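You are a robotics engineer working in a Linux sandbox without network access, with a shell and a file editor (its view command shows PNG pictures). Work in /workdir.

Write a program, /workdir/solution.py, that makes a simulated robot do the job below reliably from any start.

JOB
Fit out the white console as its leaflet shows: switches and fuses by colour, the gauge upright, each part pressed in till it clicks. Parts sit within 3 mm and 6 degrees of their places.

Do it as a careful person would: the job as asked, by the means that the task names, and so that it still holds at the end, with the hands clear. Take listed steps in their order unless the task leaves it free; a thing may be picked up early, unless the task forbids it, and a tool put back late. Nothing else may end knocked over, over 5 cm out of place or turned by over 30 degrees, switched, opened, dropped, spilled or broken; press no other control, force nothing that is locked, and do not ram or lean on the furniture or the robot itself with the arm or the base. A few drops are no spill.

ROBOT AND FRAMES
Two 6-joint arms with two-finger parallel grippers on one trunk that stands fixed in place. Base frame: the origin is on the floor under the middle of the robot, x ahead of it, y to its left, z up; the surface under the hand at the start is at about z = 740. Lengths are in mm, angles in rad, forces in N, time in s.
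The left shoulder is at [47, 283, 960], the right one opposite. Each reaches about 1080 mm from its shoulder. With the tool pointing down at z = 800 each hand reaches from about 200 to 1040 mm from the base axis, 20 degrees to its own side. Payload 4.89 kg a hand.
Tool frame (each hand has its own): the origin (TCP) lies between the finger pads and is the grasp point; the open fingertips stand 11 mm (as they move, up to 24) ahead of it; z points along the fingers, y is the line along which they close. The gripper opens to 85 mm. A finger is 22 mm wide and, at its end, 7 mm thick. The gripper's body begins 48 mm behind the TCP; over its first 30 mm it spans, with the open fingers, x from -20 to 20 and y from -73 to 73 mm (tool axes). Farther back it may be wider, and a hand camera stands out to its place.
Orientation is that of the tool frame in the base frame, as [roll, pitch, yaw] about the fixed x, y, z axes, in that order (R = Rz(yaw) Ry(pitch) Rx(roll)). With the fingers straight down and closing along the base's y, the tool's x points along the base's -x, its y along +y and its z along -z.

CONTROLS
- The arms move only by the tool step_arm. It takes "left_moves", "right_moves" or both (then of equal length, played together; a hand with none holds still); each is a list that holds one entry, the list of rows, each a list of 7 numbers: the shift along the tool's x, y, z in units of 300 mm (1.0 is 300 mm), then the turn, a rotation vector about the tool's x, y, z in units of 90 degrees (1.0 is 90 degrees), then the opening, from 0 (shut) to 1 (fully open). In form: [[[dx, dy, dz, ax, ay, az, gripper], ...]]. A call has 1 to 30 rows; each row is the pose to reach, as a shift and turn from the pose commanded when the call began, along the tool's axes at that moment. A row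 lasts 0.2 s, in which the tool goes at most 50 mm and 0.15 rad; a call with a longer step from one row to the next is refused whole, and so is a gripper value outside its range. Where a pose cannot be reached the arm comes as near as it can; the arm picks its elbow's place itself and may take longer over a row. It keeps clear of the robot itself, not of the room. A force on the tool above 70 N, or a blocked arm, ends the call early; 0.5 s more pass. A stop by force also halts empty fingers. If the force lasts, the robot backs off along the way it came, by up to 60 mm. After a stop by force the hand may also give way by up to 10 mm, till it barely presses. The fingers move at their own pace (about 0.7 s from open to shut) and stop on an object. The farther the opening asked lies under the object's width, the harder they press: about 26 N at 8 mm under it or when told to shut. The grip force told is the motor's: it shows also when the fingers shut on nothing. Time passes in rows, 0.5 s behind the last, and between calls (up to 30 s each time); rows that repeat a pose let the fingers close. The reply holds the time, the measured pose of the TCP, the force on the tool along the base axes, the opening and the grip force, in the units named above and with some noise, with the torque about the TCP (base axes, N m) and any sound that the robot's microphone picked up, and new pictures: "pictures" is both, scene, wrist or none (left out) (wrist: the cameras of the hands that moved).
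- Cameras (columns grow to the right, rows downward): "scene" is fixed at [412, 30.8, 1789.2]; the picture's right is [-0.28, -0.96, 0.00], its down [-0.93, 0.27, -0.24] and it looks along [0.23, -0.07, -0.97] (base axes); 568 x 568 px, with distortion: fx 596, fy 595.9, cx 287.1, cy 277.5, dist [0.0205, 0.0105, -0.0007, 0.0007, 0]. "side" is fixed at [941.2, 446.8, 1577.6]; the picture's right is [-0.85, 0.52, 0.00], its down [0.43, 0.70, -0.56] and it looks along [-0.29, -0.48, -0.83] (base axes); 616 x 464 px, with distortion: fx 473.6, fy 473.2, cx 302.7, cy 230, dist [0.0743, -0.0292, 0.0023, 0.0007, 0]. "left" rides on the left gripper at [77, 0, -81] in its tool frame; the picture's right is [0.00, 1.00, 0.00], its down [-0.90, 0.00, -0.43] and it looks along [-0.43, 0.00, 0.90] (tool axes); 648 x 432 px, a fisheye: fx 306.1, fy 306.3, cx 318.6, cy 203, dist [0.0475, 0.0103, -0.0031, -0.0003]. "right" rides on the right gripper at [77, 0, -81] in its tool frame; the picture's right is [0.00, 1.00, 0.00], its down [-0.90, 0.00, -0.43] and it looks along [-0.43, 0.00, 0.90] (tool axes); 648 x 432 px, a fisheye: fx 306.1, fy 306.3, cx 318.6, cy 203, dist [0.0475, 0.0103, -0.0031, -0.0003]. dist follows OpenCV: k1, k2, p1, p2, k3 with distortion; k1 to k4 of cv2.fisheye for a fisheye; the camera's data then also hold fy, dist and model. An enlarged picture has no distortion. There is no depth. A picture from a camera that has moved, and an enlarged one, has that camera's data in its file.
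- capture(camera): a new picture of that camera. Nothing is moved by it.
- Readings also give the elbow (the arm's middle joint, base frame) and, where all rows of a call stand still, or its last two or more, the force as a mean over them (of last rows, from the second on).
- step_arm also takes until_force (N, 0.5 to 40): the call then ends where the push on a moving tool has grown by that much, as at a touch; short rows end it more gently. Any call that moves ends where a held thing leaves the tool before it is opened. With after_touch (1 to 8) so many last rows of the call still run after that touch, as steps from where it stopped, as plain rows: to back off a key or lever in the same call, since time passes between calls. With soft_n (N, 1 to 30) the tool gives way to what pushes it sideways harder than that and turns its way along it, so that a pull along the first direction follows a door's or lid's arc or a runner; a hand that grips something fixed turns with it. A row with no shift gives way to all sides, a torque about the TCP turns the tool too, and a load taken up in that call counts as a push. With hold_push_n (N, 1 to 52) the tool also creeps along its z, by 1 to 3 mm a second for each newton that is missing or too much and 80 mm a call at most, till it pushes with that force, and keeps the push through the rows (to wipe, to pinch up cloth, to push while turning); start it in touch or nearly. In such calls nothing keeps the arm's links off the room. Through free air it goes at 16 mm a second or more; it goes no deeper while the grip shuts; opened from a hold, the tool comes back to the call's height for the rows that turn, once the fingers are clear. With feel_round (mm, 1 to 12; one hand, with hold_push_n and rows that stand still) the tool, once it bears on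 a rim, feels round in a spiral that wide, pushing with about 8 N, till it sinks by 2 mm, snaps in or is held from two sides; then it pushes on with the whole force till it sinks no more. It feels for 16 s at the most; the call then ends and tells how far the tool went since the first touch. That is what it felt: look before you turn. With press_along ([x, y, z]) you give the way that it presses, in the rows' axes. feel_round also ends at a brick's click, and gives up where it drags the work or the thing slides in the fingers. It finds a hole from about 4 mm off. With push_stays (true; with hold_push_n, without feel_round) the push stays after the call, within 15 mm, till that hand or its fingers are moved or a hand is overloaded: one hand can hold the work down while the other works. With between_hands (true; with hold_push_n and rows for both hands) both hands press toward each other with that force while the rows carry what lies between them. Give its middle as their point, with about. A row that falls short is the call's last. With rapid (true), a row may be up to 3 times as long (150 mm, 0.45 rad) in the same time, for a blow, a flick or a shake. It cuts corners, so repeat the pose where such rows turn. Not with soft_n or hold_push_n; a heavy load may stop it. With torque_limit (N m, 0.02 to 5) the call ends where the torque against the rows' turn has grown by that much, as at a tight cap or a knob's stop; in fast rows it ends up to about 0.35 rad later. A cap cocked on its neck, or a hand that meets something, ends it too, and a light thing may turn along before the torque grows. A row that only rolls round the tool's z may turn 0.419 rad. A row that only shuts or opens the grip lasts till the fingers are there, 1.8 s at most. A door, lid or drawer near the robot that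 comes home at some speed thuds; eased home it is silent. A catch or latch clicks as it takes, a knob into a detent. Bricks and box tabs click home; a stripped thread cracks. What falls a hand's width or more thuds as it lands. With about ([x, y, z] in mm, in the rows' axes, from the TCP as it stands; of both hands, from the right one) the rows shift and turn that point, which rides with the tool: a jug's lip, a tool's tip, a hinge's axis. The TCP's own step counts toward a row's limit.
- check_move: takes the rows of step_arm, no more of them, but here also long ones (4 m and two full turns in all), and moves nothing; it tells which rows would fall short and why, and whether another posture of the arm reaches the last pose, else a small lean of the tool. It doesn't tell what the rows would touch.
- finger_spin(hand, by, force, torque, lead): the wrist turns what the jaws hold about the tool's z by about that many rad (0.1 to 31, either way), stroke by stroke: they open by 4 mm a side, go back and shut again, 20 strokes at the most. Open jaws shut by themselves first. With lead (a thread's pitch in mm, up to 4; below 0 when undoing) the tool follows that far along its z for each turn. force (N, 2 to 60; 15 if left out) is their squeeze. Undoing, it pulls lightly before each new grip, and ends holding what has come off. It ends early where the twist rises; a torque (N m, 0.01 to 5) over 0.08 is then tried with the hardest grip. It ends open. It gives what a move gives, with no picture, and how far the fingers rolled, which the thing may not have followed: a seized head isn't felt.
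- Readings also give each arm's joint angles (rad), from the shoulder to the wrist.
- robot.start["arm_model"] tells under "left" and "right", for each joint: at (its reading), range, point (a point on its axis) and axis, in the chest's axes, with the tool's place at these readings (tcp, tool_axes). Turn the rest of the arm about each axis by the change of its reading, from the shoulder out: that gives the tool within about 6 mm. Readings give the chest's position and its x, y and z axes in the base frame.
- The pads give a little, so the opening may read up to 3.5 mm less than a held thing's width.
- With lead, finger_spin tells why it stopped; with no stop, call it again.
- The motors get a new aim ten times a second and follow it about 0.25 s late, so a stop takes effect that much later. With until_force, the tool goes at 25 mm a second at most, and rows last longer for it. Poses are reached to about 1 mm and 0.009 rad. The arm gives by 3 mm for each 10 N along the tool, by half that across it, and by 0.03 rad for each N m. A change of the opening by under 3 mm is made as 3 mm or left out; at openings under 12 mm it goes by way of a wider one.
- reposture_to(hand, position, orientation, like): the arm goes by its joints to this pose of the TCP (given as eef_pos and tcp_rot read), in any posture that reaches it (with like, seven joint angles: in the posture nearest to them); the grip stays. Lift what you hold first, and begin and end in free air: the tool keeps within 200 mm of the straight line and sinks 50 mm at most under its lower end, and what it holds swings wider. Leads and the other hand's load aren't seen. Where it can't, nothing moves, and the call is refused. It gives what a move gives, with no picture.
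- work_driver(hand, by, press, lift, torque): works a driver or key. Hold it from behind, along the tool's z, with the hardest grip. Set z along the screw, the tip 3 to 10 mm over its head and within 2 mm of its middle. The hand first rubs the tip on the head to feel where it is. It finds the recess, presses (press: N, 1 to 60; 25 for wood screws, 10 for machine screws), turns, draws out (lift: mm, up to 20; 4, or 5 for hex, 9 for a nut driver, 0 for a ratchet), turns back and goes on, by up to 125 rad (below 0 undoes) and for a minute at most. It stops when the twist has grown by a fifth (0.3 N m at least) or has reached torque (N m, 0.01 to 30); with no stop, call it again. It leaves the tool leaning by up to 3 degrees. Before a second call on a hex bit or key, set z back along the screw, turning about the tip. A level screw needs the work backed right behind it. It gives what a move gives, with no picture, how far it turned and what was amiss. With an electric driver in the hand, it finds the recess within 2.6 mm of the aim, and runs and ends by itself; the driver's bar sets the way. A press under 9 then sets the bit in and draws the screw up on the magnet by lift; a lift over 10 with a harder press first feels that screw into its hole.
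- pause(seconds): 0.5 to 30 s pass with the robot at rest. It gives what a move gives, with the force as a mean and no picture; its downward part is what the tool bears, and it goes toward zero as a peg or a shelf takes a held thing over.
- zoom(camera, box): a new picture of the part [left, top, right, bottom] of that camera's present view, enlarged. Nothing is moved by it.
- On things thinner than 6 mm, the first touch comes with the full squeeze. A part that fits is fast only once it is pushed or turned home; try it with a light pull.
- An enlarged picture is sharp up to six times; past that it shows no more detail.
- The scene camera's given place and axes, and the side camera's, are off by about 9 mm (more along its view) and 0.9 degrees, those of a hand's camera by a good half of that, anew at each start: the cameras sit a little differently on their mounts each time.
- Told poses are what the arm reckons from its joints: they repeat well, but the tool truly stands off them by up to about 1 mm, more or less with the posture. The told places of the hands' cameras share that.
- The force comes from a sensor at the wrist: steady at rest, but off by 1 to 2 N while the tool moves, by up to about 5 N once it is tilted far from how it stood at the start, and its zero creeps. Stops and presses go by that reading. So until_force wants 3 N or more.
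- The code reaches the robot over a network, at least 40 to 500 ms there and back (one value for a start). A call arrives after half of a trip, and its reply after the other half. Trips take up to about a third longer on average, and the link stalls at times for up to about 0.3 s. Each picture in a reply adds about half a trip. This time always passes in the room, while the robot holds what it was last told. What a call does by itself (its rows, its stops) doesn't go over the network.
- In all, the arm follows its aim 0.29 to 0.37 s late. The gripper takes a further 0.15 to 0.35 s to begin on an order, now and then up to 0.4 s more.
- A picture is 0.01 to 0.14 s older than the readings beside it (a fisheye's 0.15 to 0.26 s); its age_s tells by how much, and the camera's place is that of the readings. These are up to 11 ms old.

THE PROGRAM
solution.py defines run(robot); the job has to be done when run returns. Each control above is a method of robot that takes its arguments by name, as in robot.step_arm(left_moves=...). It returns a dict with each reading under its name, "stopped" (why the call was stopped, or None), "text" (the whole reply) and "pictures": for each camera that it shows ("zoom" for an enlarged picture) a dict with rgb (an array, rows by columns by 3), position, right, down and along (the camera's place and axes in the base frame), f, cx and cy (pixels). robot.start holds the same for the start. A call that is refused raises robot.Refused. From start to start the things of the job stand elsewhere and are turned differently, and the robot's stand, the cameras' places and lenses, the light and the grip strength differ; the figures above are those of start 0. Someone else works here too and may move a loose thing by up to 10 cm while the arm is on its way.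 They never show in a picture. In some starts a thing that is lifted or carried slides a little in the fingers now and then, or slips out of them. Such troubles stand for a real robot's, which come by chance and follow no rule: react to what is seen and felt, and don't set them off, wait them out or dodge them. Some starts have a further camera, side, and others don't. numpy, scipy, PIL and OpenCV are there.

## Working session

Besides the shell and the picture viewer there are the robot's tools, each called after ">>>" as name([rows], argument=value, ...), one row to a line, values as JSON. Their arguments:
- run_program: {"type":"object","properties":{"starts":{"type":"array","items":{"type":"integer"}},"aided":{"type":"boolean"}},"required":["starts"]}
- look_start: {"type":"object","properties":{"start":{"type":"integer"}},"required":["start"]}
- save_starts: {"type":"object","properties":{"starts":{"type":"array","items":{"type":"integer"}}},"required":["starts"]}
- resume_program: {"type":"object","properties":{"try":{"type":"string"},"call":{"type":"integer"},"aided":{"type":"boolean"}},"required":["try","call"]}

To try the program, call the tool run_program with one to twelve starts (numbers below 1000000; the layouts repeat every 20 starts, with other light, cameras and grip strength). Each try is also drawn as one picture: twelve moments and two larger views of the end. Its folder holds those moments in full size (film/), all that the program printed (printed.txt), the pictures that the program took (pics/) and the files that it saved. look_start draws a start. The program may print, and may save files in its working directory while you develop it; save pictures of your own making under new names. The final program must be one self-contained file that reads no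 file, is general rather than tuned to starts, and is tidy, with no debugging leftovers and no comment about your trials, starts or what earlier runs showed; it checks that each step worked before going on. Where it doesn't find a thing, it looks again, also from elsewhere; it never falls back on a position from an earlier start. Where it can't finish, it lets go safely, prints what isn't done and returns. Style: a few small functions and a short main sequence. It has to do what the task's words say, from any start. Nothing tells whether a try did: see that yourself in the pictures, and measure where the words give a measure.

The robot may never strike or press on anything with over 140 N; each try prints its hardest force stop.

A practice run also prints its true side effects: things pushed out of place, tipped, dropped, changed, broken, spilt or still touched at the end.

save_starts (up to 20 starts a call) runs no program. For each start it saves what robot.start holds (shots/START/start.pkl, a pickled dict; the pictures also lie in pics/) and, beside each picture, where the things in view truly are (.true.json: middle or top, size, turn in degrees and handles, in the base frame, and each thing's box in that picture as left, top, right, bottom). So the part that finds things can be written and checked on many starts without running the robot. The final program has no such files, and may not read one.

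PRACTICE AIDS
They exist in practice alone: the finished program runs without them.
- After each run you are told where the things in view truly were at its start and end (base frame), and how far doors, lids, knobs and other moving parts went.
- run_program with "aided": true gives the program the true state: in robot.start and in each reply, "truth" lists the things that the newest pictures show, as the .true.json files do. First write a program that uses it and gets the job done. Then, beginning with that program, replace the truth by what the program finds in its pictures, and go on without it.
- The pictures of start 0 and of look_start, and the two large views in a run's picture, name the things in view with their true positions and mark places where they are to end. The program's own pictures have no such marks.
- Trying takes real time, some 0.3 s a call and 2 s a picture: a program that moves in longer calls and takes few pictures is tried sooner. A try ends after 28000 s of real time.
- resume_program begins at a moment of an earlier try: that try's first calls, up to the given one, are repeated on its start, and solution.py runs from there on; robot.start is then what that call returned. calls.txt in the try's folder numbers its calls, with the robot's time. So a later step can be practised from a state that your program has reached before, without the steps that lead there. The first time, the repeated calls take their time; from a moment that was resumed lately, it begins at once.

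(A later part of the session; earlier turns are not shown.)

```bash
cd /workdir; cat dev/build.sh; wc -l dev/*.py; cat dev/p0_head.py dev/p1_geo.py dev/p2_parts.py
```

```text
#!/bin/bash
cd /workdir; cat dev/p[0-9]*.py > dev/sol.py
   105 dev/base.py
    38 dev/e1.py
    46 dev/e2.py
    20 dev/e3.py
    30 dev/e4.py
    11 dev/p0_head.py
   120 dev/p1_geo.py
   139 dev/p2_parts.py
   214 dev/p35_find.py
   167 dev/p3_view.py
   158 dev/p4_hand.py
   172 dev/p5_bench.py
    93 dev/p6_plan.py
   144 dev/p7_handle.py
  1218 dev/sol.py
   491 dev/sol_old.py
    28 dev/t1.py
  3194 total
"""Fit out the helm console as its leaflet shows."""
import functools
import itertools
import math
from dataclasses import dataclass

import cv2
import numpy as np
from numpy.linalg import inv, norm
from scipy.spatial import ConvexHull
from scipy.spatial.transform import Rotation


# ---------------------------------------------------------------- geometry

def pose(rotation=None, place=(0, 0, 0)):
    T = np.eye(4)
    if rotation is not None:
        T[:3, :3] = rotation
    T[:3, 3] = place
    return T


def shift(x=0.0, y=0.0, z=0.0):
    return pose(None, (x, y, z))


def turn(axis, degrees):
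    return pose(Rotation.from_euler(axis, degrees, degrees=True).as_matrix())


def spin(vector):
    return pose(Rotation.from_rotvec(vector).as_matrix())


def twist(x):
    """The pose given by a shift and a rotation vector."""
    return shift(*x[:3]) @ spin(x[3:6])


def untwist(T):
    return np.r_[T[:3, 3], Rotation.from_matrix(T[:3, :3]).as_rotvec()]


def about(point, motion):
    """The motion, with its centre moved to the point."""
    return shift(*point) @ motion @ shift(*-np.asarray(point))


def apply(T, points):
    return np.asarray(points, float) @ T[:3, :3].T + T[:3, 3]


def unit(v):
    return v / (norm(v, axis=-1, keepdims=True) + 1e-12)


def angle(a, b):
    return math.degrees(math.acos(np.clip(unit(np.asarray(a, float)) @ unit(np.asarray(b, float)), -1, 1)))


def swing(a, b):
    """The rotation vector of the shortest turn from direction a to direction b."""
    return unit(np.cross(a, b)) * math.radians(angle(a, b))


def ramp(value, zero, one):
    return np.clip((value - zero) / (one - zero), 0, 1)


def grid(xs, ys):
    x, y = np.meshgrid(xs, ys)
    return np.stack([x, y, 0 * x], -1)


UP = np.array([0.0, 0.0, 1.0])
DOWN = turn("y", 180)


class Solid:
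    """A convex body of one paint."""

    def __init__(self, paint, points):
        hull = ConvexHull(points)
        self.paint = paint
        self.points = hull.points[hull.vertices]
        self.planes = np.unique(hull.equations.round(4), axis=0)

    def entry(self, eye, rays):
        """How far each ray from the eye runs till it meets the body (inf if it misses)."""
        slope = rays @ self.planes[:, :3].T + 1e-12
        t = -(self.planes[:, :3] @ eye + self.planes[:, 3]) / slope
        near = np.where(slope < 0, t, 0).max(1)
        return np.where(near < np.where(slope > 0, t, np.inf).min(1), near, np.inf)


def block(paint, *levels, x=0.0, y=0.0):
    """A body through rectangles given as (width, depth, z)."""
    return Solid(paint, [(x + i * w / 2, y + j * d / 2, z) for w, d, z in levels for i in (-1, 1) for j in (-1, 1)])


def lathe(paint, *levels, x=0.0, y=0.0):
    """A body through circles given as (diameter, z)."""
    turns = np.arange(28) * math.pi / 14
    return Solid(paint, [(x + d / 2 * math.cos(a), y + d / 2 * math.sin(a), z) for d, z in levels for a in turns])


def prism(paint, width, *outline):
    """A body of that width along x, with an outline given as (y, z)."""
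    return Solid(paint, [(i * width / 2, y, z) for y, z in outline for i in (-1, 1)])


class Thing:
    """Solids that keep together, and their place."""

    def __init__(self, solids, place=None):
        self.solids, self.pose = solids, place
        self.points = np.concatenate([s.points for s in solids])
        self.paints = np.array([s.paint for s in solids] + [""], object)
        self.middle = (self.points.min(0) + self.points.max(0)) / 2
        self.radius = norm(self.points - self.middle, axis=1).max()

    def cast(self, eye, rays, place=None):
        """For each ray, the index of the solid that it meets first (-1 for none) and the distance."""
        local = inv(self.pose if place is None else place)
        eye, rays = apply(local, eye), rays @ local[:3, :3].T
        near = norm(np.cross(self.middle - eye, rays), axis=1) < self.radius
        depth = np.full((len(self.solids), len(rays)), np.inf)
        if near.any():
            depth[:, near] = [s.entry(eye, rays[near]) for s in self.solids]
        return np.where(np.isfinite(depth.min(0)), depth.argmin(0), -1), depth.min(0)


# ---------------------------------------------------------------- the console and its parts

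@dataclass
class Kind:
    """A sort of part. Its frame sits under the stem, z runs up to the head."""
    shape: object           # makes the solids, given the part's colour
    height: float
    stem: float             # how much of it goes into the console
    head: tuple             # the grip on its head, closing along y: width, z of the fingertips
    ends: tuple             # the grip while it lies: axis to close along, width, z of the fingers' edge
    rest: float = 80        # its tilt about that axis while it lies
    repeat: int = 180       # it looks the same after this turn (0: after any)


def fuse_shape(colour):
    blades = [block("metal", (3, 0.8, 0), (5.2, 0.8, 1.5), (5.2, 0.8, 6.5), x=x) for x in (-4.6, 4.6)]
    return [block(colour, (18.6, 4, 6.5), (18.6, 4, 16.8)), block(colour, (19, 5, 16.8), (19, 5, 19)), *blades]


def rocker_shape(colour):
    paddle = [prism(colour, 21.8, (0, 22.6), (0, 30.6), (s * 17.5, 34.2), (s * 19.5, 32.6), (s * 19.5, 22.6))
              for s in (-1, 1)]
    return [block("black", (17.6, 33.6, 0), (21, 36.3, 3), (21, 36.3, 20)),
            block("black", (22.4, 40.8, 20), (23.8, 42, 21.3), (22.4, 40.8, 22.6)), *paddle]


def barrel():
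    return lathe("black", (25.6, 0), (28.3, 2.5), (28.3, 20))


def gauge_shape(colour):
    def arc(paint, first, last, radii, y, z):
        turns = np.radians(np.arange(first, last + 1, 10))
        return Solid(paint, [(r * math.sin(a), y + r * math.cos(a), h) for a in turns for r in radii for h in (31, z)])

    return [barrel(), lathe("chrome", (37, 20), (37, 29.5), (34, 31)),
            arc(colour, -105, 105, [15.9], 0, 31.1), arc("grey", 105, 255, [15.9], 0, 31.1),
            *(arc(paint, a, b, (8.8, 12.8), -1, 31.2) for paint, a, b in
              (("red", -70, -30), ("green", -30, 0), ("green", 0, 40), ("red", 40, 70)))]


def outlet_shape(colour):
    return [barrel(), lathe(colour, (35.8, 20), (35.8, 31.3), (34.6, 32)), lathe("metal", (22.7, 32), (22.7, 32.1))]


def horn_shape(colour):
    return [barrel(), lathe(colour, (34.8, 20), (34.8, 28.3), (32, 29.7)), lathe(colour, (23, 29.7), (23, 33.5), (9, 35))]


def battery_shape(colour):
    return [lathe(colour, (33.2, 0), (36.2, 3), (36.2, 22)), lathe(colour, (48, 22), (48, 31), (45, 32.3)),
            lathe(colour, (22, 32.3), (22, 46.2), (20.6, 47)), lathe("black", (12.5, 47), (12.5, 47.1))]


def key_shape(colour):
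    return [lathe(colour, (8.1, 0), (10.8, 2.5), (10.8, 13)), lathe(colour, (18, 13), (18, 17)),
            block(colour, (16.6, 5.8, 17), (33.6, 5.8, 24.2), (33.6, 5.8, 33.3), (31, 5.8, 34.8))]


def cap_shape(colour):
    return [lathe(colour, (17.3, 0), (20.3, 2.4), (20.3, 8)), lathe(colour, (27, 8), (27, 18.1), (24, 19.5))]


FUSE = Kind(fuse_shape, 19, 9, (5, 13.8), ("x", 18.6, 11.3), 87)
ROCKER = Kind(rocker_shape, 34.2, 20, (39, 24), ("y", 36.3, 17.5), 84)
KEY = Kind(key_shape, 34.8, 13, (5.8, 21), ("x", 33.6, 36), 109)
GAUGE = Kind(gauge_shape, 31, 20, (37, 22.5), ("x", 28.3, 17), repeat=360)
OUTLET = Kind(outlet_shape, 32, 20, (35.8, 23), ("x", 28.3, 17), repeat=0)
HORN = Kind(horn_shape, 35, 20, (34.8, 22.5), ("x", 28.3, 17), repeat=0)
BATTERY = Kind(battery_shape, 47, 22, (22, 35), ("x", 36.2, 19), repeat=0)
CAP = Kind(cap_shape, 19.5, 8, (27, 10.5), ("x", 27, 16), repeat=0)

# The console's frame lies on its top: x to the right, y away from the user.
CONSOLE_HEIGHT = 40
COLUMNS = [-100 + 37 * i for i in range(5)]
SLOTS = [(x, -45, 23.3, 39) for x in COLUMNS] + [(x, 10, 21.9, 7.7) for x in COLUMNS]
BORES = [(-91, 58, 15.65), (-26, 58, 15.65), (39, 58, 15.65), (101, -6, 19.35)]
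FUSE_COLOURS = ("red", "purple", "blue", "yellow", "green")
ROCKER_COLOURS = ("green", "white", "red", "blue", "yellow")


class Part(Thing):
    """A part to be fitted, with its seat in the console's frame."""

    def __init__(self, name, kind, colour, place=None, host=None):
        super().__init__(kind.shape(colour))
        self.name, self.kind, self.colour, self.host = f"{colour} {name}", kind, colour, host
        self.seat = (host.seat @ shift(z=host.kind.height) if host else shift(*place)) @ shift(z=-kind.stem)
        self.fitted = False

    @property
    def centre(self):
        return apply(self.pose, self.middle)

    def filling(self):
        """Points throughout its body."""
        spans = [np.linspace(a, b, int(14 * (b - a) / self.radius) + 2) for a, b in zip(self.points.min(0), self.points.max(0))]
        points = np.stack(np.meshgrid(*spans), -1).reshape(-1, 3)
        return points[np.any([(points @ s.planes[:, :3].T + s.planes[:, 3]).max(1) < 0.55 for s in self.solids], 0)]

    def resting(self, rotation):
        """The pose in which it rests, turned so, with its middle over the origin."""
        T = rotation @ shift(*-self.middle)
        return shift(z=-apply(T, self.points)[:, 2].min()) @ T


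def leaflet_steps():
    """The parts, in the steps of the leaflet."""
    left, middle, right, large = (bore[:2] for bore in BORES)
    outlet, battery = Part("outlet", OUTLET, "black", middle), Part("battery switch", BATTERY, "grey", large)
    return [[Part("fuse", FUSE, colour, (x, 10)) for colour, x in zip(FUSE_COLOURS, COLUMNS)],
            [Part("rocker", ROCKER, colour, (x, -45)) for colour, x in zip(ROCKER_COLOURS, COLUMNS)],
            [Part("gauge", GAUGE, "white", left), outlet, Part("horn button", HORN, "orange", right)],
            [battery],
            [Part("key", KEY, "red", host=battery), Part("cap", CAP, "blue", host=outlet)]]


def console_shape():
    """The console with its holes and labels, its frame, the key's holder and the next workplace's side."""
    return [block("white", (268, 178, -CONSOLE_HEIGHT), (268, 178, 0), y=6),
            block("wood", (300, 210, -CONSOLE_HEIGHT), (300, 210, -25), y=6),
            block("wood", (37, 37, -CONSOLE_HEIGHT), (37, 37, -23), x=294, y=-19),
            block("any", (300, 400, -CONSOLE_HEIGHT), (300, 400, 100), x=-595, y=280),
            *(block("black", (w, d, -1), (w, d, 0.1), x=x, y=y) for x, y, w, d in SLOTS),
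            *(lathe("black", (2 * r, -1), (2 * r, 0.1), x=x, y=y) for x, y, r in BORES),
            *(block(c, (25, 12, -1), (25, 12, 0.1), x=x, y=25) for c, x in zip(FUSE_COLOURS, COLUMNS))]


def rack_shape():
    return [block("wood", (200, 44, -20), (200, 44, -14)), block("wood", (200, 18, -20), (200, 18, 0))]


def leaflet_shape():
    """A tent, in layers, with its frame on the middle of the front edge."""
    return [prism("any", 432, *((y, z) for z in (low, low + 10) for y in (0.58 * z, 196 - 0.17 * z)))
            for low in range(0, 260, 10)]
```

```bash
cd /workdir; cat dev/p3_view.py dev/p35_find.py
```

```text
# ---------------------------------------------------------------- pictures

# The middle of the hue, how far it may be off, and the saturation that is enough.
HUES = {"red": (1, 11, 0.42), "orange": (21, 7, 0.58), "yellow": (53, 10, 0.49),
        "green": (130, 35, 0.35), "blue": (220, 16, 0.38), "purple": (272, 20, 0.32)}


def told_place(picture):
    return pose(np.transpose([picture[k] for k in ("right", "down", "along")]), picture["position"])


class View:
    """A picture, with the place of its camera and of the hand that carries it."""

    def __init__(self, picture, hand=None):
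        self.picture = picture
        self.rgb = np.asarray(picture["rgb"], np.float32)
        self.hand = hand
        self.tool = hand.pose if hand else None
        self.grippers = [h.gripper() for h in (hand, hand.other)] if hand else []
        self.maps = {}

    @property
    def camera(self):
        return self.tool @ self.hand.mount if self.hand else told_place(self.picture)

    def pixels(self, points, camera=None):
        p = self.picture
        c = apply(inv(self.camera if camera is None else camera), points)
        off = norm(c[..., :2], axis=-1) + 1e-9
        r = np.arctan2(off, c[..., 2])
        if p.get("model") != "fisheye":
            r = np.tan(np.minimum(r, 1.4))
        k = p.get("dist", (0, 0))
        r = r * (1 + k[0] * np.minimum(r, 1.2) ** 2 + k[1] * np.minimum(r, 1.2) ** 4)
        return c[..., :2] * (r / off)[..., None] * p["f"] + (p["cx"], p["cy"])

    def rays(self, pixels):
        """The lines of sight through these pixels of an enlarged picture."""
        p = self.picture
        flat = (np.asarray(pixels, float) - (p["cx"], p["cy"])) / p["f"]
        return unit(np.concatenate([flat, np.ones_like(flat[..., :1])], -1)) @ self.camera[:3, :3].T

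    def ground(self, pixels, z):
        eye, rays = self.camera[:3, 3], self.rays(pixels)
        return eye + rays * (z - eye[2]) / np.minimum(rays[..., 2:], -0.05)

    def scale(self, point):
        """Pixels to the millimetre at that point."""
        return self.picture["f"] / max(apply(inv(self.camera), point)[2], 20)

    def tints(self):
        """Hue, saturation, and brightness as against the wood nearby."""
        hue, sat, value = cv2.split(cv2.cvtColor(cv2.GaussianBlur(self.rgb / self.hand.white, (0, 0), 0.8)
                                                 .astype(np.float32), cv2.COLOR_RGB2HSV))
        wood = ((abs(hue - 36) < 9) & (abs(sat - 0.36) < 0.15) & (value > 45)).astype(np.float32) + 1e-4
        total, share = (cv2.resize(cv2.GaussianBlur(cv2.resize(m, (40, 40), interpolation=cv2.INTER_AREA), (0, 0), 5),
                                   hue.shape[::-1]) for m in (wood * value, wood))
        return hue, sat, value * (share + 0.01) / (total + 0.01 * 125)

    def likeness(self, paint):
        """How well each pixel goes with that paint, from 0 to 1."""
        if paint not in self.maps:
            hue, sat, light = self.tints
            if paint in HUES:
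                middle, span, least = HUES[paint]
                like = ramp(abs((hue - middle + 180) % 360 - 180), span + 4, span) * ramp(sat, least - 0.12, least)
            else:
                like = ramp(sat, 0.22, 0.14)
                like = {"metal": like, "chrome": 0.85 + 0 * like, "white": like * ramp(light, 0.85, 1.2),
                        "grey": np.maximum(like * ramp(light, 1.1, 0.9), ramp(light, 0.45, 0.3) / 2),
                        "black": np.maximum(like * ramp(light, 0.8, 0.6), ramp(light, 0.45, 0.3))}[paint]
            self.maps[paint] = like.astype(np.float32)
        return self.maps[paint]

    def inside(self, pixels, margin=2):
        return ((pixels > margin) & (pixels < np.array(self.rgb.shape[1::-1]) - 1 - margin)).all(-1)


def sample(image, pixels):
    pixels = np.asarray(pixels, np.float32)
    return cv2.remap(image, pixels[..., 0], pixels[..., 1], cv2.INTER_LINEAR, borderMode=cv2.BORDER_REPLICATE)


def across(pixels, normals, reach):
    """Steps, and the pixels at these steps, on short lines across an outline."""
    steps = np.linspace(-reach, reach, 25) * 12 / 10
    return steps, pixels[:, None] + normals[:, None] * steps[None, :, None]


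def peaks(strength, steps):
    """Where each row of edge strengths is at its highest, and how high."""
    row, i = np.arange(len(strength)), np.clip(strength.argmax(1), 1, len(steps) - 2)
    a, b, c = strength[row, i - 1], strength[row, i], strength[row, i + 1]
    nudge = np.clip((a - c) / np.minimum(2 * (a - 2 * b + c), -1e-6), -1, 1)
    return steps[i] + nudge * (steps[1] - steps[0]), b


def adjust(x, predict, wanted, weights, spread, slack):
    """One robust least-squares step that brings predict(x) to wanted; x is held near zero by its spread."""
    now = predict(x)
    J = np.stack([(predict(x + d) - now) * 1e4 for d in np.eye(len(x)) * 1e-4], 1)
    step = np.zeros(len(x))
    for _ in range(5):
        w = weights / (1 + ((wanted - now - J @ step) / slack) ** 2)
        step = np.linalg.solve(J.T @ (J * w[:, None]) + np.diag(spread ** -2.0),
                               J.T @ (w * (wanted - now)) - x / spread ** 2)
    return x + step


def best_match(view, plane, xs, ys, pattern, size, yaws):
    """The best fit of a flat pattern to the picture on that plane: its score and its frame."""
    step = xs[1] - xs[0]
    image = sample(view.rgb.min(2), view.pixels(apply(plane, grid(xs, ys))))
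    span = np.arange(-size, size + step / 2, step)
    found = []
    for yaw in yaws:
        shade, mask = pattern(*np.moveaxis(apply(turn("z", -yaw), grid(span, span)), -1, 0)[:2])
        shade = cv2.GaussianBlur(shade.astype(np.float32), (0, 0), 0.8)
        score = cv2.matchTemplate(image, shade, cv2.TM_CCOEFF_NORMED, mask=mask.astype(np.float32))
        _, top, _, (i, j) = cv2.minMaxLoc(np.where(abs(score) <= 1, score, 0))
        found.append((top, plane @ shift(xs[i] + size, ys[j] + size) @ turn("z", yaw)))
    return max(found, key=lambda f: f[0])


def console_pattern(x, y):
    holes = [(abs(x - a) < w / 2) & (abs(y - b) < d / 2) for a, b, w, d in SLOTS]
    holes += [np.hypot(x - a, y - b) < r for a, b, r in BORES]
    return ~np.any(holes, 0), (abs(x) < 125) & (abs(y) < 78)


def hole_edges():
    """Points on the rims of the console's holes, and the ways out of the holes there."""
    edges = [(x + s * w / 2, y + t * d, s, 0) for x, y, w, d in SLOTS for s in (-1, 1) for t in (-0.3, 0, 0.3)]
    edges += [(x + t * w, y + s * d / 2, 0, s) for x, y, w, d in SLOTS for s in (-1, 1) for t in (-0.3, 0, 0.3)]
    edges += [(x + r * math.cos(a), y + r * math.sin(a), math.cos(a), math.sin(a))
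              for x, y, r in BORES for a in np.arange(20) * math.pi / 10]
    edges = np.array(edges)
    return np.c_[edges[:, :2], np.zeros(len(edges))], np.c_[edges[:, 2:], np.zeros(len(edges))]


def fit_console(views, console, mount, doubt):
    """Fit the console's place and the camera's mount to the rims seen: both, and the share of rims that fit."""
    points, outward = hole_edges()
    spread = np.r_[30, 30, doubt, 0.001, 0.001, 0.1, 5, 5, 5, 0.02, 0.02, 0.02, 1]

    def pixels(x, at):
        return np.array([v.pixels(apply(console @ twist(x), at), v.tool @ mount @ twist(x[6:])) for v in views])

    x = np.zeros(13)
    for reach in (16, 14, 10, 7, 5, 4, 3, 3):
        at = pixels(x, points)
        along = unit(pixels(x, points + 0.1 * np.cross(UP, outward)) - at)
        normals = along[..., ::-1] * (-1, 1)
        found = []
        for view, u, n in zip(views, at, normals):
            steps, lines = across(u, n, reach)
            shade = sample(view.rgb.max(2), lines)
            offset, rise = peaks(shade[:, 4:] - shade[:, :-4], steps[2:-2])
            found.append((offset, (rise > 25) & view.inside(u)))
        offset, seen = np.concatenate(found, 1)
        x = adjust(x, lambda y: ((pixels(y, points) - at) * normals).sum(-1).ravel() + y[12],
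                   offset, seen, spread, reach / 4)
    return console @ twist(x), mount @ twist(x[6:]), np.mean(seen * (abs(offset - x[12]) < 1.2))


# ---------------------------------------------------------------- finding the parts

def first_met(things, eye, rays):
    """For each ray, the paint of the first thing that it meets, and the distance."""
    paint, depth = np.full(len(rays), "", object), np.full(len(rays), np.inf)
    for thing in things:
        index, away = thing.cast(eye, rays)
        paint, depth = np.where(away < depth, thing.paints[index], paint), np.minimum(away, depth)
    return paint, depth


def outline(part, T, view, things):
    """Points of the part's outline that the view shows, in its frame: points, image normals and paints."""
    eye = view.camera[:3, 3]
    step = max(5.0, part.radius * view.scale(apply(T, part.middle)) / 14)
    found = []
    for k, solid in enumerate(part.solids):
        corners = view.pixels(apply(T, solid.points))
        hull = cv2.convexHull(corners.astype(np.float32), returnPoints=False)[:, 0]
        for a, b in zip(hull, np.roll(hull, -1)):
            count = int(norm(corners[b] - corners[a]) / step + 0.7)
            found += [(k, *(solid.points[a] + t * (solid.points[b] - solid.points[a])),
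                       *unit(corners[b] - corners[a])[::-1] * (1, -1)) for t in (np.arange(count) + 0.5) / max(count, 1)]
    found = np.array(found)
    paint, points, normals = part.paints[found[:, 0].astype(int)], found[:, 1:4], found[:, 4:]
    pixels, away = view.pixels(apply(T, points)), norm(apply(T, points) - eye, axis=1)
    inner, outer = view.rays(pixels - 1.5 * normals), view.rays(pixels + 3 * normals)
    beside, things = part.paints[part.cast(eye, outer, T)[0]], things + view.grippers
    behind, depth = first_met(things, eye, outer)
    keep = view.inside(pixels, 5) & (part.paints[part.cast(eye, inner, T)[0]] == paint)
    keep &= (part.cast(eye, view.rays(pixels), T)[1] > away - 0.5) & (first_met(things, eye, inner)[1] > away - 1)
    keep &= (depth > away - 1) & (np.where(beside == "", behind, beside) != paint)
    keep &= (paint != "chrome") & ((paint != "white") | (beside != "chrome"))
    keep &= (paint != "metal") | ((beside == "") & (behind != "black"))
    return points[keep], normals[keep], paint[keep]


def edge_offsets(view, pixels, normals, paints, reach):
    """How far off each point of an outline the picture has the edge of that paint, and how clearly."""
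    steps, lines = across(pixels, normals, reach)
    shade = np.sqrt(sample(view.rgb, lines))
    like = np.zeros(lines.shape[:2], np.float32)
    for paint in set(paints):
        like[paints == paint] = sample(view.likeness(paint), lines[paints == paint])
    fall = np.maximum(like[:, :-4] - like[:, 4:], 0)
    change = norm(shade[:, 4:] - shade[:, :-4], axis=2)
    offset, strength = peaks((0.15 * like[:, :-4] + fall) * change * (1 - 0.4 * (steps[2:-2] / reach) ** 2), steps[2:-2])
    return offset, np.minimum(strength / 1.5, 1)


def refine(part, T, views, things, spread, axes=None, reaches=(3.5, 2.5, 1.8, 1.2, 1, 1)):
    """Move the part's pose, within the spread along and about these axes, till its outline meets the views."""
    frame = pose(axes, apply(T, part.middle))
    x = np.zeros(6)

    def moved(x):
        return frame @ twist(x) @ inv(frame) @ T

    for reach in reaches:
        seen, offsets, weights = [], [], []
        for view in views:
            points, normals, paints = outline(part, moved(x), view, things)
            if len(points):
                scale = view.scale(frame[:3, 3])
                pixels = view.pixels(apply(moved(x), points))
                offset, weight = edge_offsets(view, pixels, normals, paints, max(reach * scale, 4))
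                seen.append((view, points, pixels, normals / scale))
                offsets.append(offset / scale)
                weights.append(weight * 4)
        if not seen:
            break
        x = adjust(x, lambda y: np.concatenate([((v.pixels(apply(moved(y), p)) - u) * n).sum(1) for v, p, u, n in seen]),
                   np.concatenate(offsets), np.concatenate(weights), np.array(spread, float), reach / 3)
    return moved(x)


class Patch:
    """The pixels round a spot in a view, for trying poses of a part against them."""

    def __init__(self, part, view, centre, scale, things, blob=None):
        span = np.linspace(-1, 1, 41) * part.radius * scale * (1.1 if blob is None else 1.6)
        pixels = (grid(span, span)[..., :2] + centre).reshape(-1, 2)
        self.pixels = pixels[view.inside(pixels, 0)]
        self.part, self.eye, self.rays = part, view.camera[:3, 3], view.rays(self.pixels)
        self.cover = first_met(things + view.grippers, self.eye, self.rays)[1]
        row, column = self.pixels.round().astype(int).T[::-1]
        self.like = np.array([view.likeness(s.paint)[row, column] for s in part.solids])
        self.blob = np.zeros(len(row), bool) if blob is None else blob[row, column]

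    def shown(self, T):
        index, depth = self.part.cast(self.eye, self.rays, T)
        return np.where(depth < self.cover, index, -1)

    def agreement(self, T):
        """How many pixels bear the pose out, and how many have a say."""
        index = self.shown(T)
        on = np.flatnonzero(index >= 0)
        return self.like[index[on], on].sum(), len(on) + (self.blob & (index < 0)).sum()


def quality(part, T, views, things):
    """How well the views bear the pose out, by paints and by edges: near 1 where it is right."""
    middle, counts, edges = apply(T, part.middle), [(0, 5)], [[0]]
    for view in views:
        centre, scale = view.pixels(middle), view.scale(middle)
        points, normals, paints = outline(part, T, view, things)
        if view.inside(centre) and len(points):
            counts.append(Patch(part, view, centre, scale, things).agreement(T))
            offset, weight = edge_offsets(view, view.pixels(apply(T, points)), normals, paints, max(1.5 * scale, 4))
            edges.append(ramp(weight, 0, 0.3) * ramp(abs(offset) / scale, 1.3, 0.6))
    good, count = np.sum(counts, 0)
    return good / count * np.concatenate(edges).mean() ** 0.5


def blobs(part, view, things, table):
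    """The spots of about the part's size that show its paints, and that no known thing accounts for."""
    for paint in (part.colour, "black")[:2 if part.colour == "white" else 1]:
        mask = (view.likeness(paint) > 0.5).astype(np.uint8)
        alike = ("any", paint, "black" if paint == "grey" else paint)
        for thing in things + view.grippers:
            for solid in thing.solids:
                if isinstance(thing, Part) or solid.paint in alike or thing in view.grippers:
                    corners = np.clip(view.pixels(apply(thing.pose, solid.points)), -3000, 3000).astype(np.int32)
                    cv2.fillConvexPoly(mask, cv2.convexHull(corners), 0)
                    cv2.polylines(mask, [cv2.convexHull(corners)], True, 0, 3)
        count, labels, stats, centres = cv2.connectedComponentsWithStats(
            cv2.morphologyEx(mask, cv2.MORPH_OPEN, np.ones((3, 3))))
        for i in range(1, count):
            scale = view.scale(view.ground(centres[i], table))
            size, area = stats[i, 2:4].max() / scale / part.radius, stats[i, 4] / (scale * part.radius) ** 2
            if 0.6 < size < 3 and area > 0.12 and view.inside(centres[i], part.radius * scale / 2):
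                yield paint, labels == i, centres[i], scale


def ways_to_rest(part, table, level):
    """Groups of poses in which the part may be found on the table, or on a top at that level."""
    kind, axis = part.kind, part.kind.ends[0]
    lies = [(turn(axis, kind.rest), 360), (turn(axis, 180), kind.repeat % 360)]
    if kind in (FUSE, ROCKER):
        lies.append((turn("y", 90) if kind is FUSE else turn("x", 82), 360))
    if kind is not FUSE:
        lies.append((np.eye(4), kind.repeat))
    rests = [(z, *lie) for z in ((table, level) if level > table + 1 else (table,)) for lie in lies]
    if level > table + 16:
        rests.append((level - kind.stem, np.eye(4), kind.repeat))
    for z, lie, span in rests:
        yield [shift(z=z) @ turn("z", yaw) @ part.resting(lie) for yaw in range(0, span or 1, 15)]


def guesses(part, view, things, table, allowed):
    """Poses in which the part would account for a spot in the view, each with the share that agrees."""
    for paint, blob, centre, scale in blobs(part, view, things, table):
        if not allowed(view.ground(centre, table + 10)):
            continue
        patch = Patch(part, view, centre, scale, things, blob)
        ray = view.rays(centre[None])
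        level = patch.eye[2] + ray[0, 2] * first_met([t for t in things if not isinstance(t, Part)], patch.eye, ray)[1][0]
        for poses in ways_to_rest(part, table, level):
            tried = []
            for T in poses:
                height = apply(T, part.middle)[2]
                spot = view.ground(centre, height)
                T = shift(*spot[:2]) @ T
                mine = part.paints[patch.shown(T)] == paint
                if mine.any():
                    T = shift(*spot - view.ground(patch.pixels[mine].mean(0), height)) @ T
                    good, count = patch.agreement(T)
                    tried.append((good / (count + 5), T))
            if tried:
                yield *max(tried, key=lambda t: t[0]), view


def search(part, views, things, table, allowed):
    """Poses of the part that one of the views bears out, the best first, each with its quality."""
    found = []
    ranked = sorted((g for view in views for g in guesses(part, view, things, table, allowed)), key=lambda g: -g[0])
    for share, T, view in ranked[:8]:
        if share > max(0.35, ranked[0][0] - 0.3):
            T = refine(part, T, [view], things, ON_TOP, reaches=(5, 3, 1.8, 1.2))
            found.append((quality(part, T, [view], things) * usual(part, T, table), T))
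    return sorted(found, key=lambda f: -f[0])


def lie(part, T):
    if T[2, 2] > 0.97:
        return "upright"
    if abs(T[2, 2]) < 0.7 and (part.kind.repeat != 180 or abs(T[2, "xy".index(part.kind.ends[0])]) < 0.7):
        return "lying"
    return "upset"


def usual(part, T, table):
    """A little less than 1 for a pose that is seldom met."""
    odd = lie(part, T) not in (("upright", "lying") if part.kind in (FUSE, ROCKER, KEY) else ("upright",))
    return 0.93 ** odd * 0.9 ** (apply(T, part.points)[:, 2].min() > table + 25)


def settle(part, poses, views, things, table):
    """Of these poses, the one that the views together bear out best, and its quality. It may lean on something."""
    found = [(0, None)]
    for T in poses:
        level = refine(part, T, views, things, ON_TOP)
        free = refine(part, T, views, things, ANY_WAY, reaches=(5, 3.5, 2.5, 1.8, 1.2, 1))
        found.append((quality(part, level, views, things) * usual(part, level, table), level))
        if angle(free[2, :3], level[2, :3]) > 8 or abs(apply(free, part.middle) - apply(level, part.middle))[2] > 2.2:
            found.append((quality(part, free, views, things) * usual(part, free, table) - (0.04 if part.kind is FUSE else 0.12), free))
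    return max(found, key=lambda f: f[0])


ON_TOP = (5, 5, 0.01, 1e-4, 1e-4, 0.3)
ANY_WAY = (5, 5, 5, 0.25, 0.25, 0.3)
IN_HAND = (1, 0.1, 0.5, 0.003, 0.03, 0.01)
```

```bash
cd /workdir; cat dev/p4_hand.py dev/p5_bench.py
```

```text
# ---------------------------------------------------------------- the hands

class Setback(Exception):
    """A step did not work out; the part has to be looked for afresh."""


def tip(gap):
    """How far the fingertips stand ahead of the TCP at that opening."""
    return float(np.interp(gap, (0, 10, 20, 30, 42, 60, 85), (23.9, 24.4, 24.3, 23.7, 22.2, 19.1, 11)))


@functools.cache
def gripper_shape(gap):
    """The pads, their brackets, the links and the body of a gripper, in its tool frame."""
    def both(width, *outline):
        return [prism("black", width, *((s * (gap / 2 + y), tip(gap) + z) for y, z in outline)) for s in (-1, 1)]

    return [*both(22, (0, 0), (7.5, 0), (7.5, -37.5), (0, -37.5)), *both(15, (7, -5), (13.5, -7), (14.5, -36), (7, -36)),
            *both(39, (1, -38), (16, -36), (32, -47), (32, -85), (-8, -75)),
            block("black", (40, 128, -48), (76, 128, -78), (76, 76, -150))]


@functools.cache
def gripper_points(gap):
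    """Points all over a gripper, its camera and its wrist."""
    solids = gripper_shape(gap) + [block("black", (64, 54, -66), (64, 54, -135), x=80),
                                   block("black", (110, 110, -150), (130, 130, -300))]
    return np.concatenate([np.linspace(a, b, 12) for s in solids for a, b in itertools.combinations(s.points, 2)])


class Hand:
    SHOULDER = (60, 420, 960)
    LONGEST = 806           # from shoulder to wrist, a little short of a straight arm
    ROLL = 2.95

    def __init__(self, robot, name):
        self.robot, self.name = robot, name
        self.side = 1 if name == "left" else -1
        self.frame = np.eye(4)      # from what this arm reckons to the frame that both share
        self.load = self.hold = None    # the part in the fingers, and its pose in the tool frame
        self.read(robot.start)
        self.aim, self.opening = self.pose, min(self.gap, 85)
        self.lens = robot.start["pictures"][name]
        self.mount = inv(self.pose) @ told_place(self.lens)
        self.white = np.ones(3)

    def read(self, reply):
        self.pose = self.frame @ pose(Rotation.from_euler("xyz", reply[self.name + "_tcp_rot"]).as_matrix(),
                                      reply[self.name + "_eef_pos"])
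        self.gap = reply[self.name + "_finger_gap"]
        self.force = np.array(reply[self.name + "_force"])
        if self.load:
            self.load.pose = self.pose @ self.hold

    def tip_height(self):
        """The height of the lower fingertip, were the arm not giving way."""
        return apply(self.pose, (0, 0, tip(self.gap)))[2]

    def gripper(self):
        return Thing(gripper_shape(round(self.gap)), self.pose)

    def posture(self, T):
        """The bearing of the arm's plane, the roll of the wrist and the stretch of the arm at a pose."""
        wrist = T[:3, 3] - 242 * T[:3, 2] - np.multiply(self.SHOULDER, (1, self.side, 1))
        bearing = math.atan2(wrist[1], wrist[0]) + self.side * math.asin(min(1, 134 / norm(wrist[:2])))
        normal = np.array([-math.sin(bearing), math.cos(bearing), 0])
        fore = wrist - 100 * unit(np.cross(T[:3, 2], normal))
        return bearing, math.atan2(normal @ T[:3, 0], normal @ T[:3, 1]), norm(fore - normal * (fore @ normal))

    def reaches(self, T):
        _, roll, stretch = self.posture(T)
        return abs(roll) < self.ROLL and 230 < stretch < self.LONGEST

    def leaned(self, T, point):
        """The pose, leaned outward about the point as far as the arm needs to get there."""
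        bearing = self.posture(T)[0]
        for lean in np.radians(np.arange(0, 31, 2)):
            leaning = about(point, spin(lean * np.array([math.sin(bearing), -math.cos(bearing), 0]))) @ T
            if self.posture(leaning)[2] < self.LONGEST - 4:
                break
        return leaning

    def path(self, start, goal, step=40):
        """Poses from start to goal, turning the way round that the wrist allows."""
        def numbers(T):
            lean = swing(-UP, T[:3, 2])
            level = spin(-lean) @ T @ DOWN
            bearing, roll, _ = self.posture(T)
            heading = math.atan2(level[1, 0], level[0, 0])
            return np.r_[T[:3, 3], lean, bearing - roll + math.remainder(heading - bearing + roll, 2 * math.pi)]

        a, b = numbers(start), numbers(goal)
        count = math.ceil(max(1, norm((b - a)[:3]) / step, (norm((b - a)[3:6]) + abs(b[6] - a[6])) / 0.135))
        return [twist(c) @ spin(UP * c[6]) @ DOWN for c in np.linspace(a, b, count + 1)[1:]]

    def send(self, poses, **options):
        """Play the poses in one call and keep track of what is now commanded."""
        rows = [[*(untwist(inv(self.aim) @ T) / np.repeat((300, math.pi / 2), 3)).tolist(), self.opening / 85]
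                for T in poses]
        reply = self.robot.step_arm(**{self.name + "_moves": [rows]}, **options)
        self.read(reply)
        way = unit(poses[-1][:3, 3] - self.aim[:3, 3])
        if reply["stopped"] and "until_force" in options:
            last = min(poses, key=lambda T: norm((T - self.pose)[:3, 3]))
            self.aim = shift(*way * (way @ (self.pose - last)[:3, 3])) @ last
        else:
            self.aim = self.pose if reply["stopped"] or "hold_push_n" in options else poses[-1]
        return reply

    def follow(self, poses):
        """Move through free air and come to rest on the last pose."""
        goal = poses[-1]
        for _ in range(3):
            poses = poses + [goal] * 2
            for i in range(0, len(poses), 22):
                stopped = self.send(poses[i:i + 22])["stopped"]
                if stopped:
                    raise Setback(stopped)
            miss = untwist(inv(goal) @ self.pose)
            if norm(miss[:3]) < 1.3 and norm(miss[3:]) < 0.014:
                self.aim = goal @ twist(0.3 * miss)
                return
            self.aim = self.pose
            poses = self.path(self.pose, goal)
        if norm(miss[:3]) > 4:
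            raise Setback(f"the {self.name} hand does not get to its pose")

    def move(self, *goals, step=40):
        starts = (self.aim, *goals)
        self.follow([T for start, goal in zip(starts, goals) for T in self.path(start, goal, step) + [goal]][:-1])

    def feel(self, goal, force, slow=0.0):
        """Move straight to the goal, the last stretch slowly; the reply tells if that force ended the move."""
        way = goal[:3, 3] - self.aim[:3, 3]
        near = shift(*-unit(way) * min(slow, norm(way))) @ goal
        poses = self.path(self.aim, near, max(5, norm(way) / 14)) + self.path(near, goal, max(1.2, slow / 12))
        return self.send(poses + [goal] * 2, until_force=force)

    def grip(self, opening):
        self.opening = min(opening, 85)
        self.send([self.aim])

    def look(self, point, radius):
        """An enlarged picture of what lies within the radius of the point."""
        whole = View(self.lens, self)
        size = np.array(whole.rgb.shape[1::-1])
        half = np.clip(self.lens["f"] * math.atan2(radius, norm(point - whole.camera[:3, 3])), 54, size[1] / 2)
        middle = np.clip(whole.pixels(point), half, size - half)
        reply = self.robot.zoom(camera=self.name, box=[*(middle - half).tolist(), *(middle + half).tolist()])
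        return View(reply["pictures"]["zoom"], self)

    def stance(self, point, heading, slant, distance, lean=0):
        """The pose from which the camera sees the point at that slant, with the fingers leaning by lean."""
        sight = turn("y", -slant)[:3, :3] @ UP * distance
        camera = shift(*point) @ turn("z", heading) @ shift(*sight)
        return self.leaned(camera @ turn("y", -lean) @ DOWN @ shift(*-self.mount[:3, 3]), point)


# ---------------------------------------------------------------- the bench

class Heights:
    """How high the things stand over the table, each grown sideways by the margin."""
    CORNER = np.array([100, -1000])

    def __init__(self, things, floor, margin):
        self.map = np.full((2000, 1400), floor, np.float32)
        bodies = [apply(thing.pose, solid.points) for thing in things for solid in thing.solids]
        for points in sorted(bodies, key=lambda p: p[:, 2].max()):
            corners = ((points[:, :2] - self.CORNER) * 8).astype(np.int32)
            cv2.fillConvexPoly(self.map, cv2.convexHull(corners), max(floor, points[:, 2].max()), shift=3)
        self.map = cv2.dilate(self.map, np.ones((2 * margin + 1,) * 2))

    def under(self, points):
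        x, y = np.moveaxis(np.clip((points[..., :2] - self.CORNER).round().astype(int), 0, (1399, 1999)), -1, 0)
        return self.map[y, x]

    def clearance(self, T, points):
        points = apply(T, points)
        return (points[:, 2] - self.under(points)).min()


class Bench:
    """The hands, and what is known of the things on the table."""

    def __init__(self, robot):
        self.robot = robot
        self.hands = left, right = Hand(robot, "left"), Hand(robot, "right")
        left.other, right.other = right, left
        self.steps = leaflet_steps()
        self.parts = [part for step in self.steps for part in step]
        self.console = Thing(console_shape())
        self.rack, self.leaflet = Thing(rack_shape()), Thing(leaflet_shape())
        self.table = 740.0

    def things(self, but=None):
        return [t for t in (self.console, self.rack, self.leaflet, *self.parts) if t is not but and t.pose is not None]

    def within(self, point):
        x, y, _ = apply(inv(self.console.pose), point)
        return -445 < x < 540 and -370 < y < 350

    def travel(self, hand, goal):
        """Go up as far as the things on the way require, across, and down to the goal."""
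        heights = Heights(self.things(hand.load), self.table + 42, 8)
        points = np.concatenate([gripper_points(round(gap)) for gap in (hand.gap, hand.gap if hand.load else hand.opening)])
        if hand.load:
            points = np.concatenate([points, apply(hand.hold, hand.load.points)])
        level = max(T[2, 3] + 12 - heights.clearance(T, points) for T in [hand.aim] + hand.path(hand.aim, goal, 12))
        raised = [shift(z=level - T[2, 3]) @ T for T in (hand.aim, goal) if T[2, 3] < level]
        hand.move(*(T if hand.reaches(T) else hand.leaned(T, T[:3, 3]) for T in raised), goal)

    def park(self, hand):
        home = shift(430, 430 * hand.side, 1000) @ DOWN
        if norm((hand.aim - home)[:3, 3]) > 20:
            self.travel(hand, home)

    def free_spot(self):
        """The place in front of the console that lies farthest from all things."""
        heights = Heights(self.things(), self.table, 0)
        room = cv2.distanceTransform((heights.map < self.table + 1).astype(np.uint8), cv2.DIST_L2, 3)
        heights.map = room
        spots = apply(self.console.pose, grid(np.arange(-220, 221, 10.0), np.arange(-270, -159, 10.0))).reshape(-1, 3)
        worth = np.minimum(heights.under(spots), 90) - 0.12 * abs(spots[:, 1]) - 0.3 * abs(spots[:, 0] - 480)
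        return np.r_[spots[worth.argmax(), :2], self.table]


def locate_console(bench):
    """A rough place of the console, from the start pictures or else from a look round."""
    def match(picture):
        return best_match(View(picture), shift(z=bench.table + CONSOLE_HEIGHT), np.arange(300, 1100, 2.5),
                          np.arange(-600, 600, 2.5), console_pattern, 130, range(-135, -44, 3))

    score, console = max((match(bench.robot.start["pictures"][name]) for name in ("scene", "left", "right")),
                         key=lambda m: m[0])
    for hand in bench.hands:
        hand.move(shift(z=max(0, 1000 - hand.aim[2, 3])) @ hand.aim)
        bench.park(hand)
    for hand, x in itertools.product(bench.hands, (600, 750)):
        if score < 0.7:
            hand.move(hand.stance(np.array([x, 100 * hand.side, 780]), 0, 20, 400))
            score, console = match(bench.robot.capture(camera=hand.name)["pictures"][hand.name])
            bench.park(hand)
    if score < 0.7:
        raise Setback("the console is not to be seen")
    return console


def calibrate(hand, console):
    """Look at the console from four sides and touch it, to learn the camera's mount; gives the console's place."""
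    middle, views = console[:3, 3], []
    bearing = math.degrees(hand.posture(shift(*middle) @ DOWN)[0])
    for heading, slant, lean in ((0, 45, 25), (80, 22, 0), (165, 5, -15), (-80, 22, 0)):
        hand.move(hand.stance(middle, bearing + heading, slant, 205, lean))
        views.append(hand.look(middle, 150))
    span = np.arange(-190, 190, 2.0)
    _, console = best_match(views[1], console, span, span, console_pattern, 130, range(-4, 5))
    console, hand.mount, share = fit_console(views, console, hand.mount, 30)
    if share < 0.6:
        raise Setback(f"the {hand.name} camera does not see the console's holes clearly")
    plain = apply(console, grid(np.arange(65, 115, 5.0), np.arange(20, 45, 5.0)))
    shades = np.concatenate([sample(v.rgb, v.pixels(plain)).reshape(-1, 3) for v in views])
    shades = shades[np.argsort(shades.max(1))[:len(shades) // 2]]
    hand.white = np.median(shades / shades.mean(1, keepdims=True), 0)
    touch = shift(*apply(console, (-7, -10, tip(0)))) @ DOWN
    hand.opening = 0
    hand.move(shift(z=70) @ touch, shift(z=12) @ touch)
    if hand.feel(shift(z=-4) @ touch, 4, 9)["stopped"]:
        console[2, 3] = hand.tip_height()
        console, hand.mount, _ = fit_console(views, console, hand.mount, 0.01)
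    hand.move(shift(z=70) @ touch)
    return console


def rack_pattern(x, y):
    return (abs((x + 20) % 40 - 20) > 10.5) | (abs(y) > 3), (abs(x) < 98) & (abs(y) < 8)


def corner_pattern(x, y):
    return (x > 0) & (y > 0), (abs(y) < 20) & (x > -30)


def locate_fixtures(bench, view):
    """Find the fuse rack and the leaflet in a view of the table's left."""
    console = bench.console.pose
    score, rack = best_match(view, console @ shift(z=-20), np.arange(-560, -60, 1.0), np.arange(-200, 350, 1.0),
                             rack_pattern, 102, range(-30, 31, 2))
    bench.rack.pose = rack if score > 0.45 else bench.rack.pose
    score, corner = best_match(view, console @ shift(z=-CONSOLE_HEIGHT), np.arange(-450, 150, 2.0),
                               np.arange(-20, 400, 2.0), corner_pattern, 150, range(-8, 9, 2))
    bench.leaflet.pose = corner @ shift(210) if score > 0.6 else console @ shift(0, 140, -CONSOLE_HEIGHT)


def survey(bench, hands, aside=0):
    """Look over these hands' sides of the table and bring the places of the loose parts up to date."""
    views = []
    for hand in hands:
        bench.park(hand.other)
        hand.opening = 85
        for y in (150, -150):
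            spot = np.array([-220 * hand.side, y, -CONSOLE_HEIGHT])
            bench.travel(hand, hand.stance(apply(bench.console.pose, spot + (aside, 0, 0)), aside / 2, 13, 390))
            views += [hand.look(apply(bench.console.pose, spot + (x, 0, 0)), 190) for x in (-115, 115)]
            if hand.side > 0 and y > 0:
                locate_fixtures(bench, hand.look(apply(bench.console.pose, spot - (20, 40, 0)), 260))
    loose = [part for part in bench.parts if not part.fitted]
    for part in loose:
        if part.pose is not None and any(v.inside(v.pixels(part.centre), 30) for v in views):
            things = bench.things(part)
            if max(quality(part, refine(part, part.pose, [v], things, ON_TOP), [v], things) for v in views
                   if v.inside(v.pixels(part.centre), 30)) < 0.6:
                part.pose = None
    for part in sorted(loose, key=lambda p: (p.kind is FUSE, p.colour not in HUES, p.colour == "black", -p.radius)):
        if part.pose is None:
            found = search(part, views, bench.things(part), bench.table, bench.within)
            part.pose = found[0][1] if found and found[0][0] > 0.35 else None


def get_ready(bench):
    """Find the console, bring both arms into one frame, and look over the table."""
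    console = locate_console(bench)
    for hand in bench.hands:
        console = calibrate(hand, console)
        if bench.console.pose is None:
            bench.console.pose, bench.table = console, console[2, 3] - CONSOLE_HEIGHT
        hand.frame = bench.console.pose @ inv(console)
        hand.pose, hand.aim = hand.frame @ hand.pose, hand.frame @ hand.aim
        bench.park(hand)
    survey(bench, bench.hands[::-1])
```

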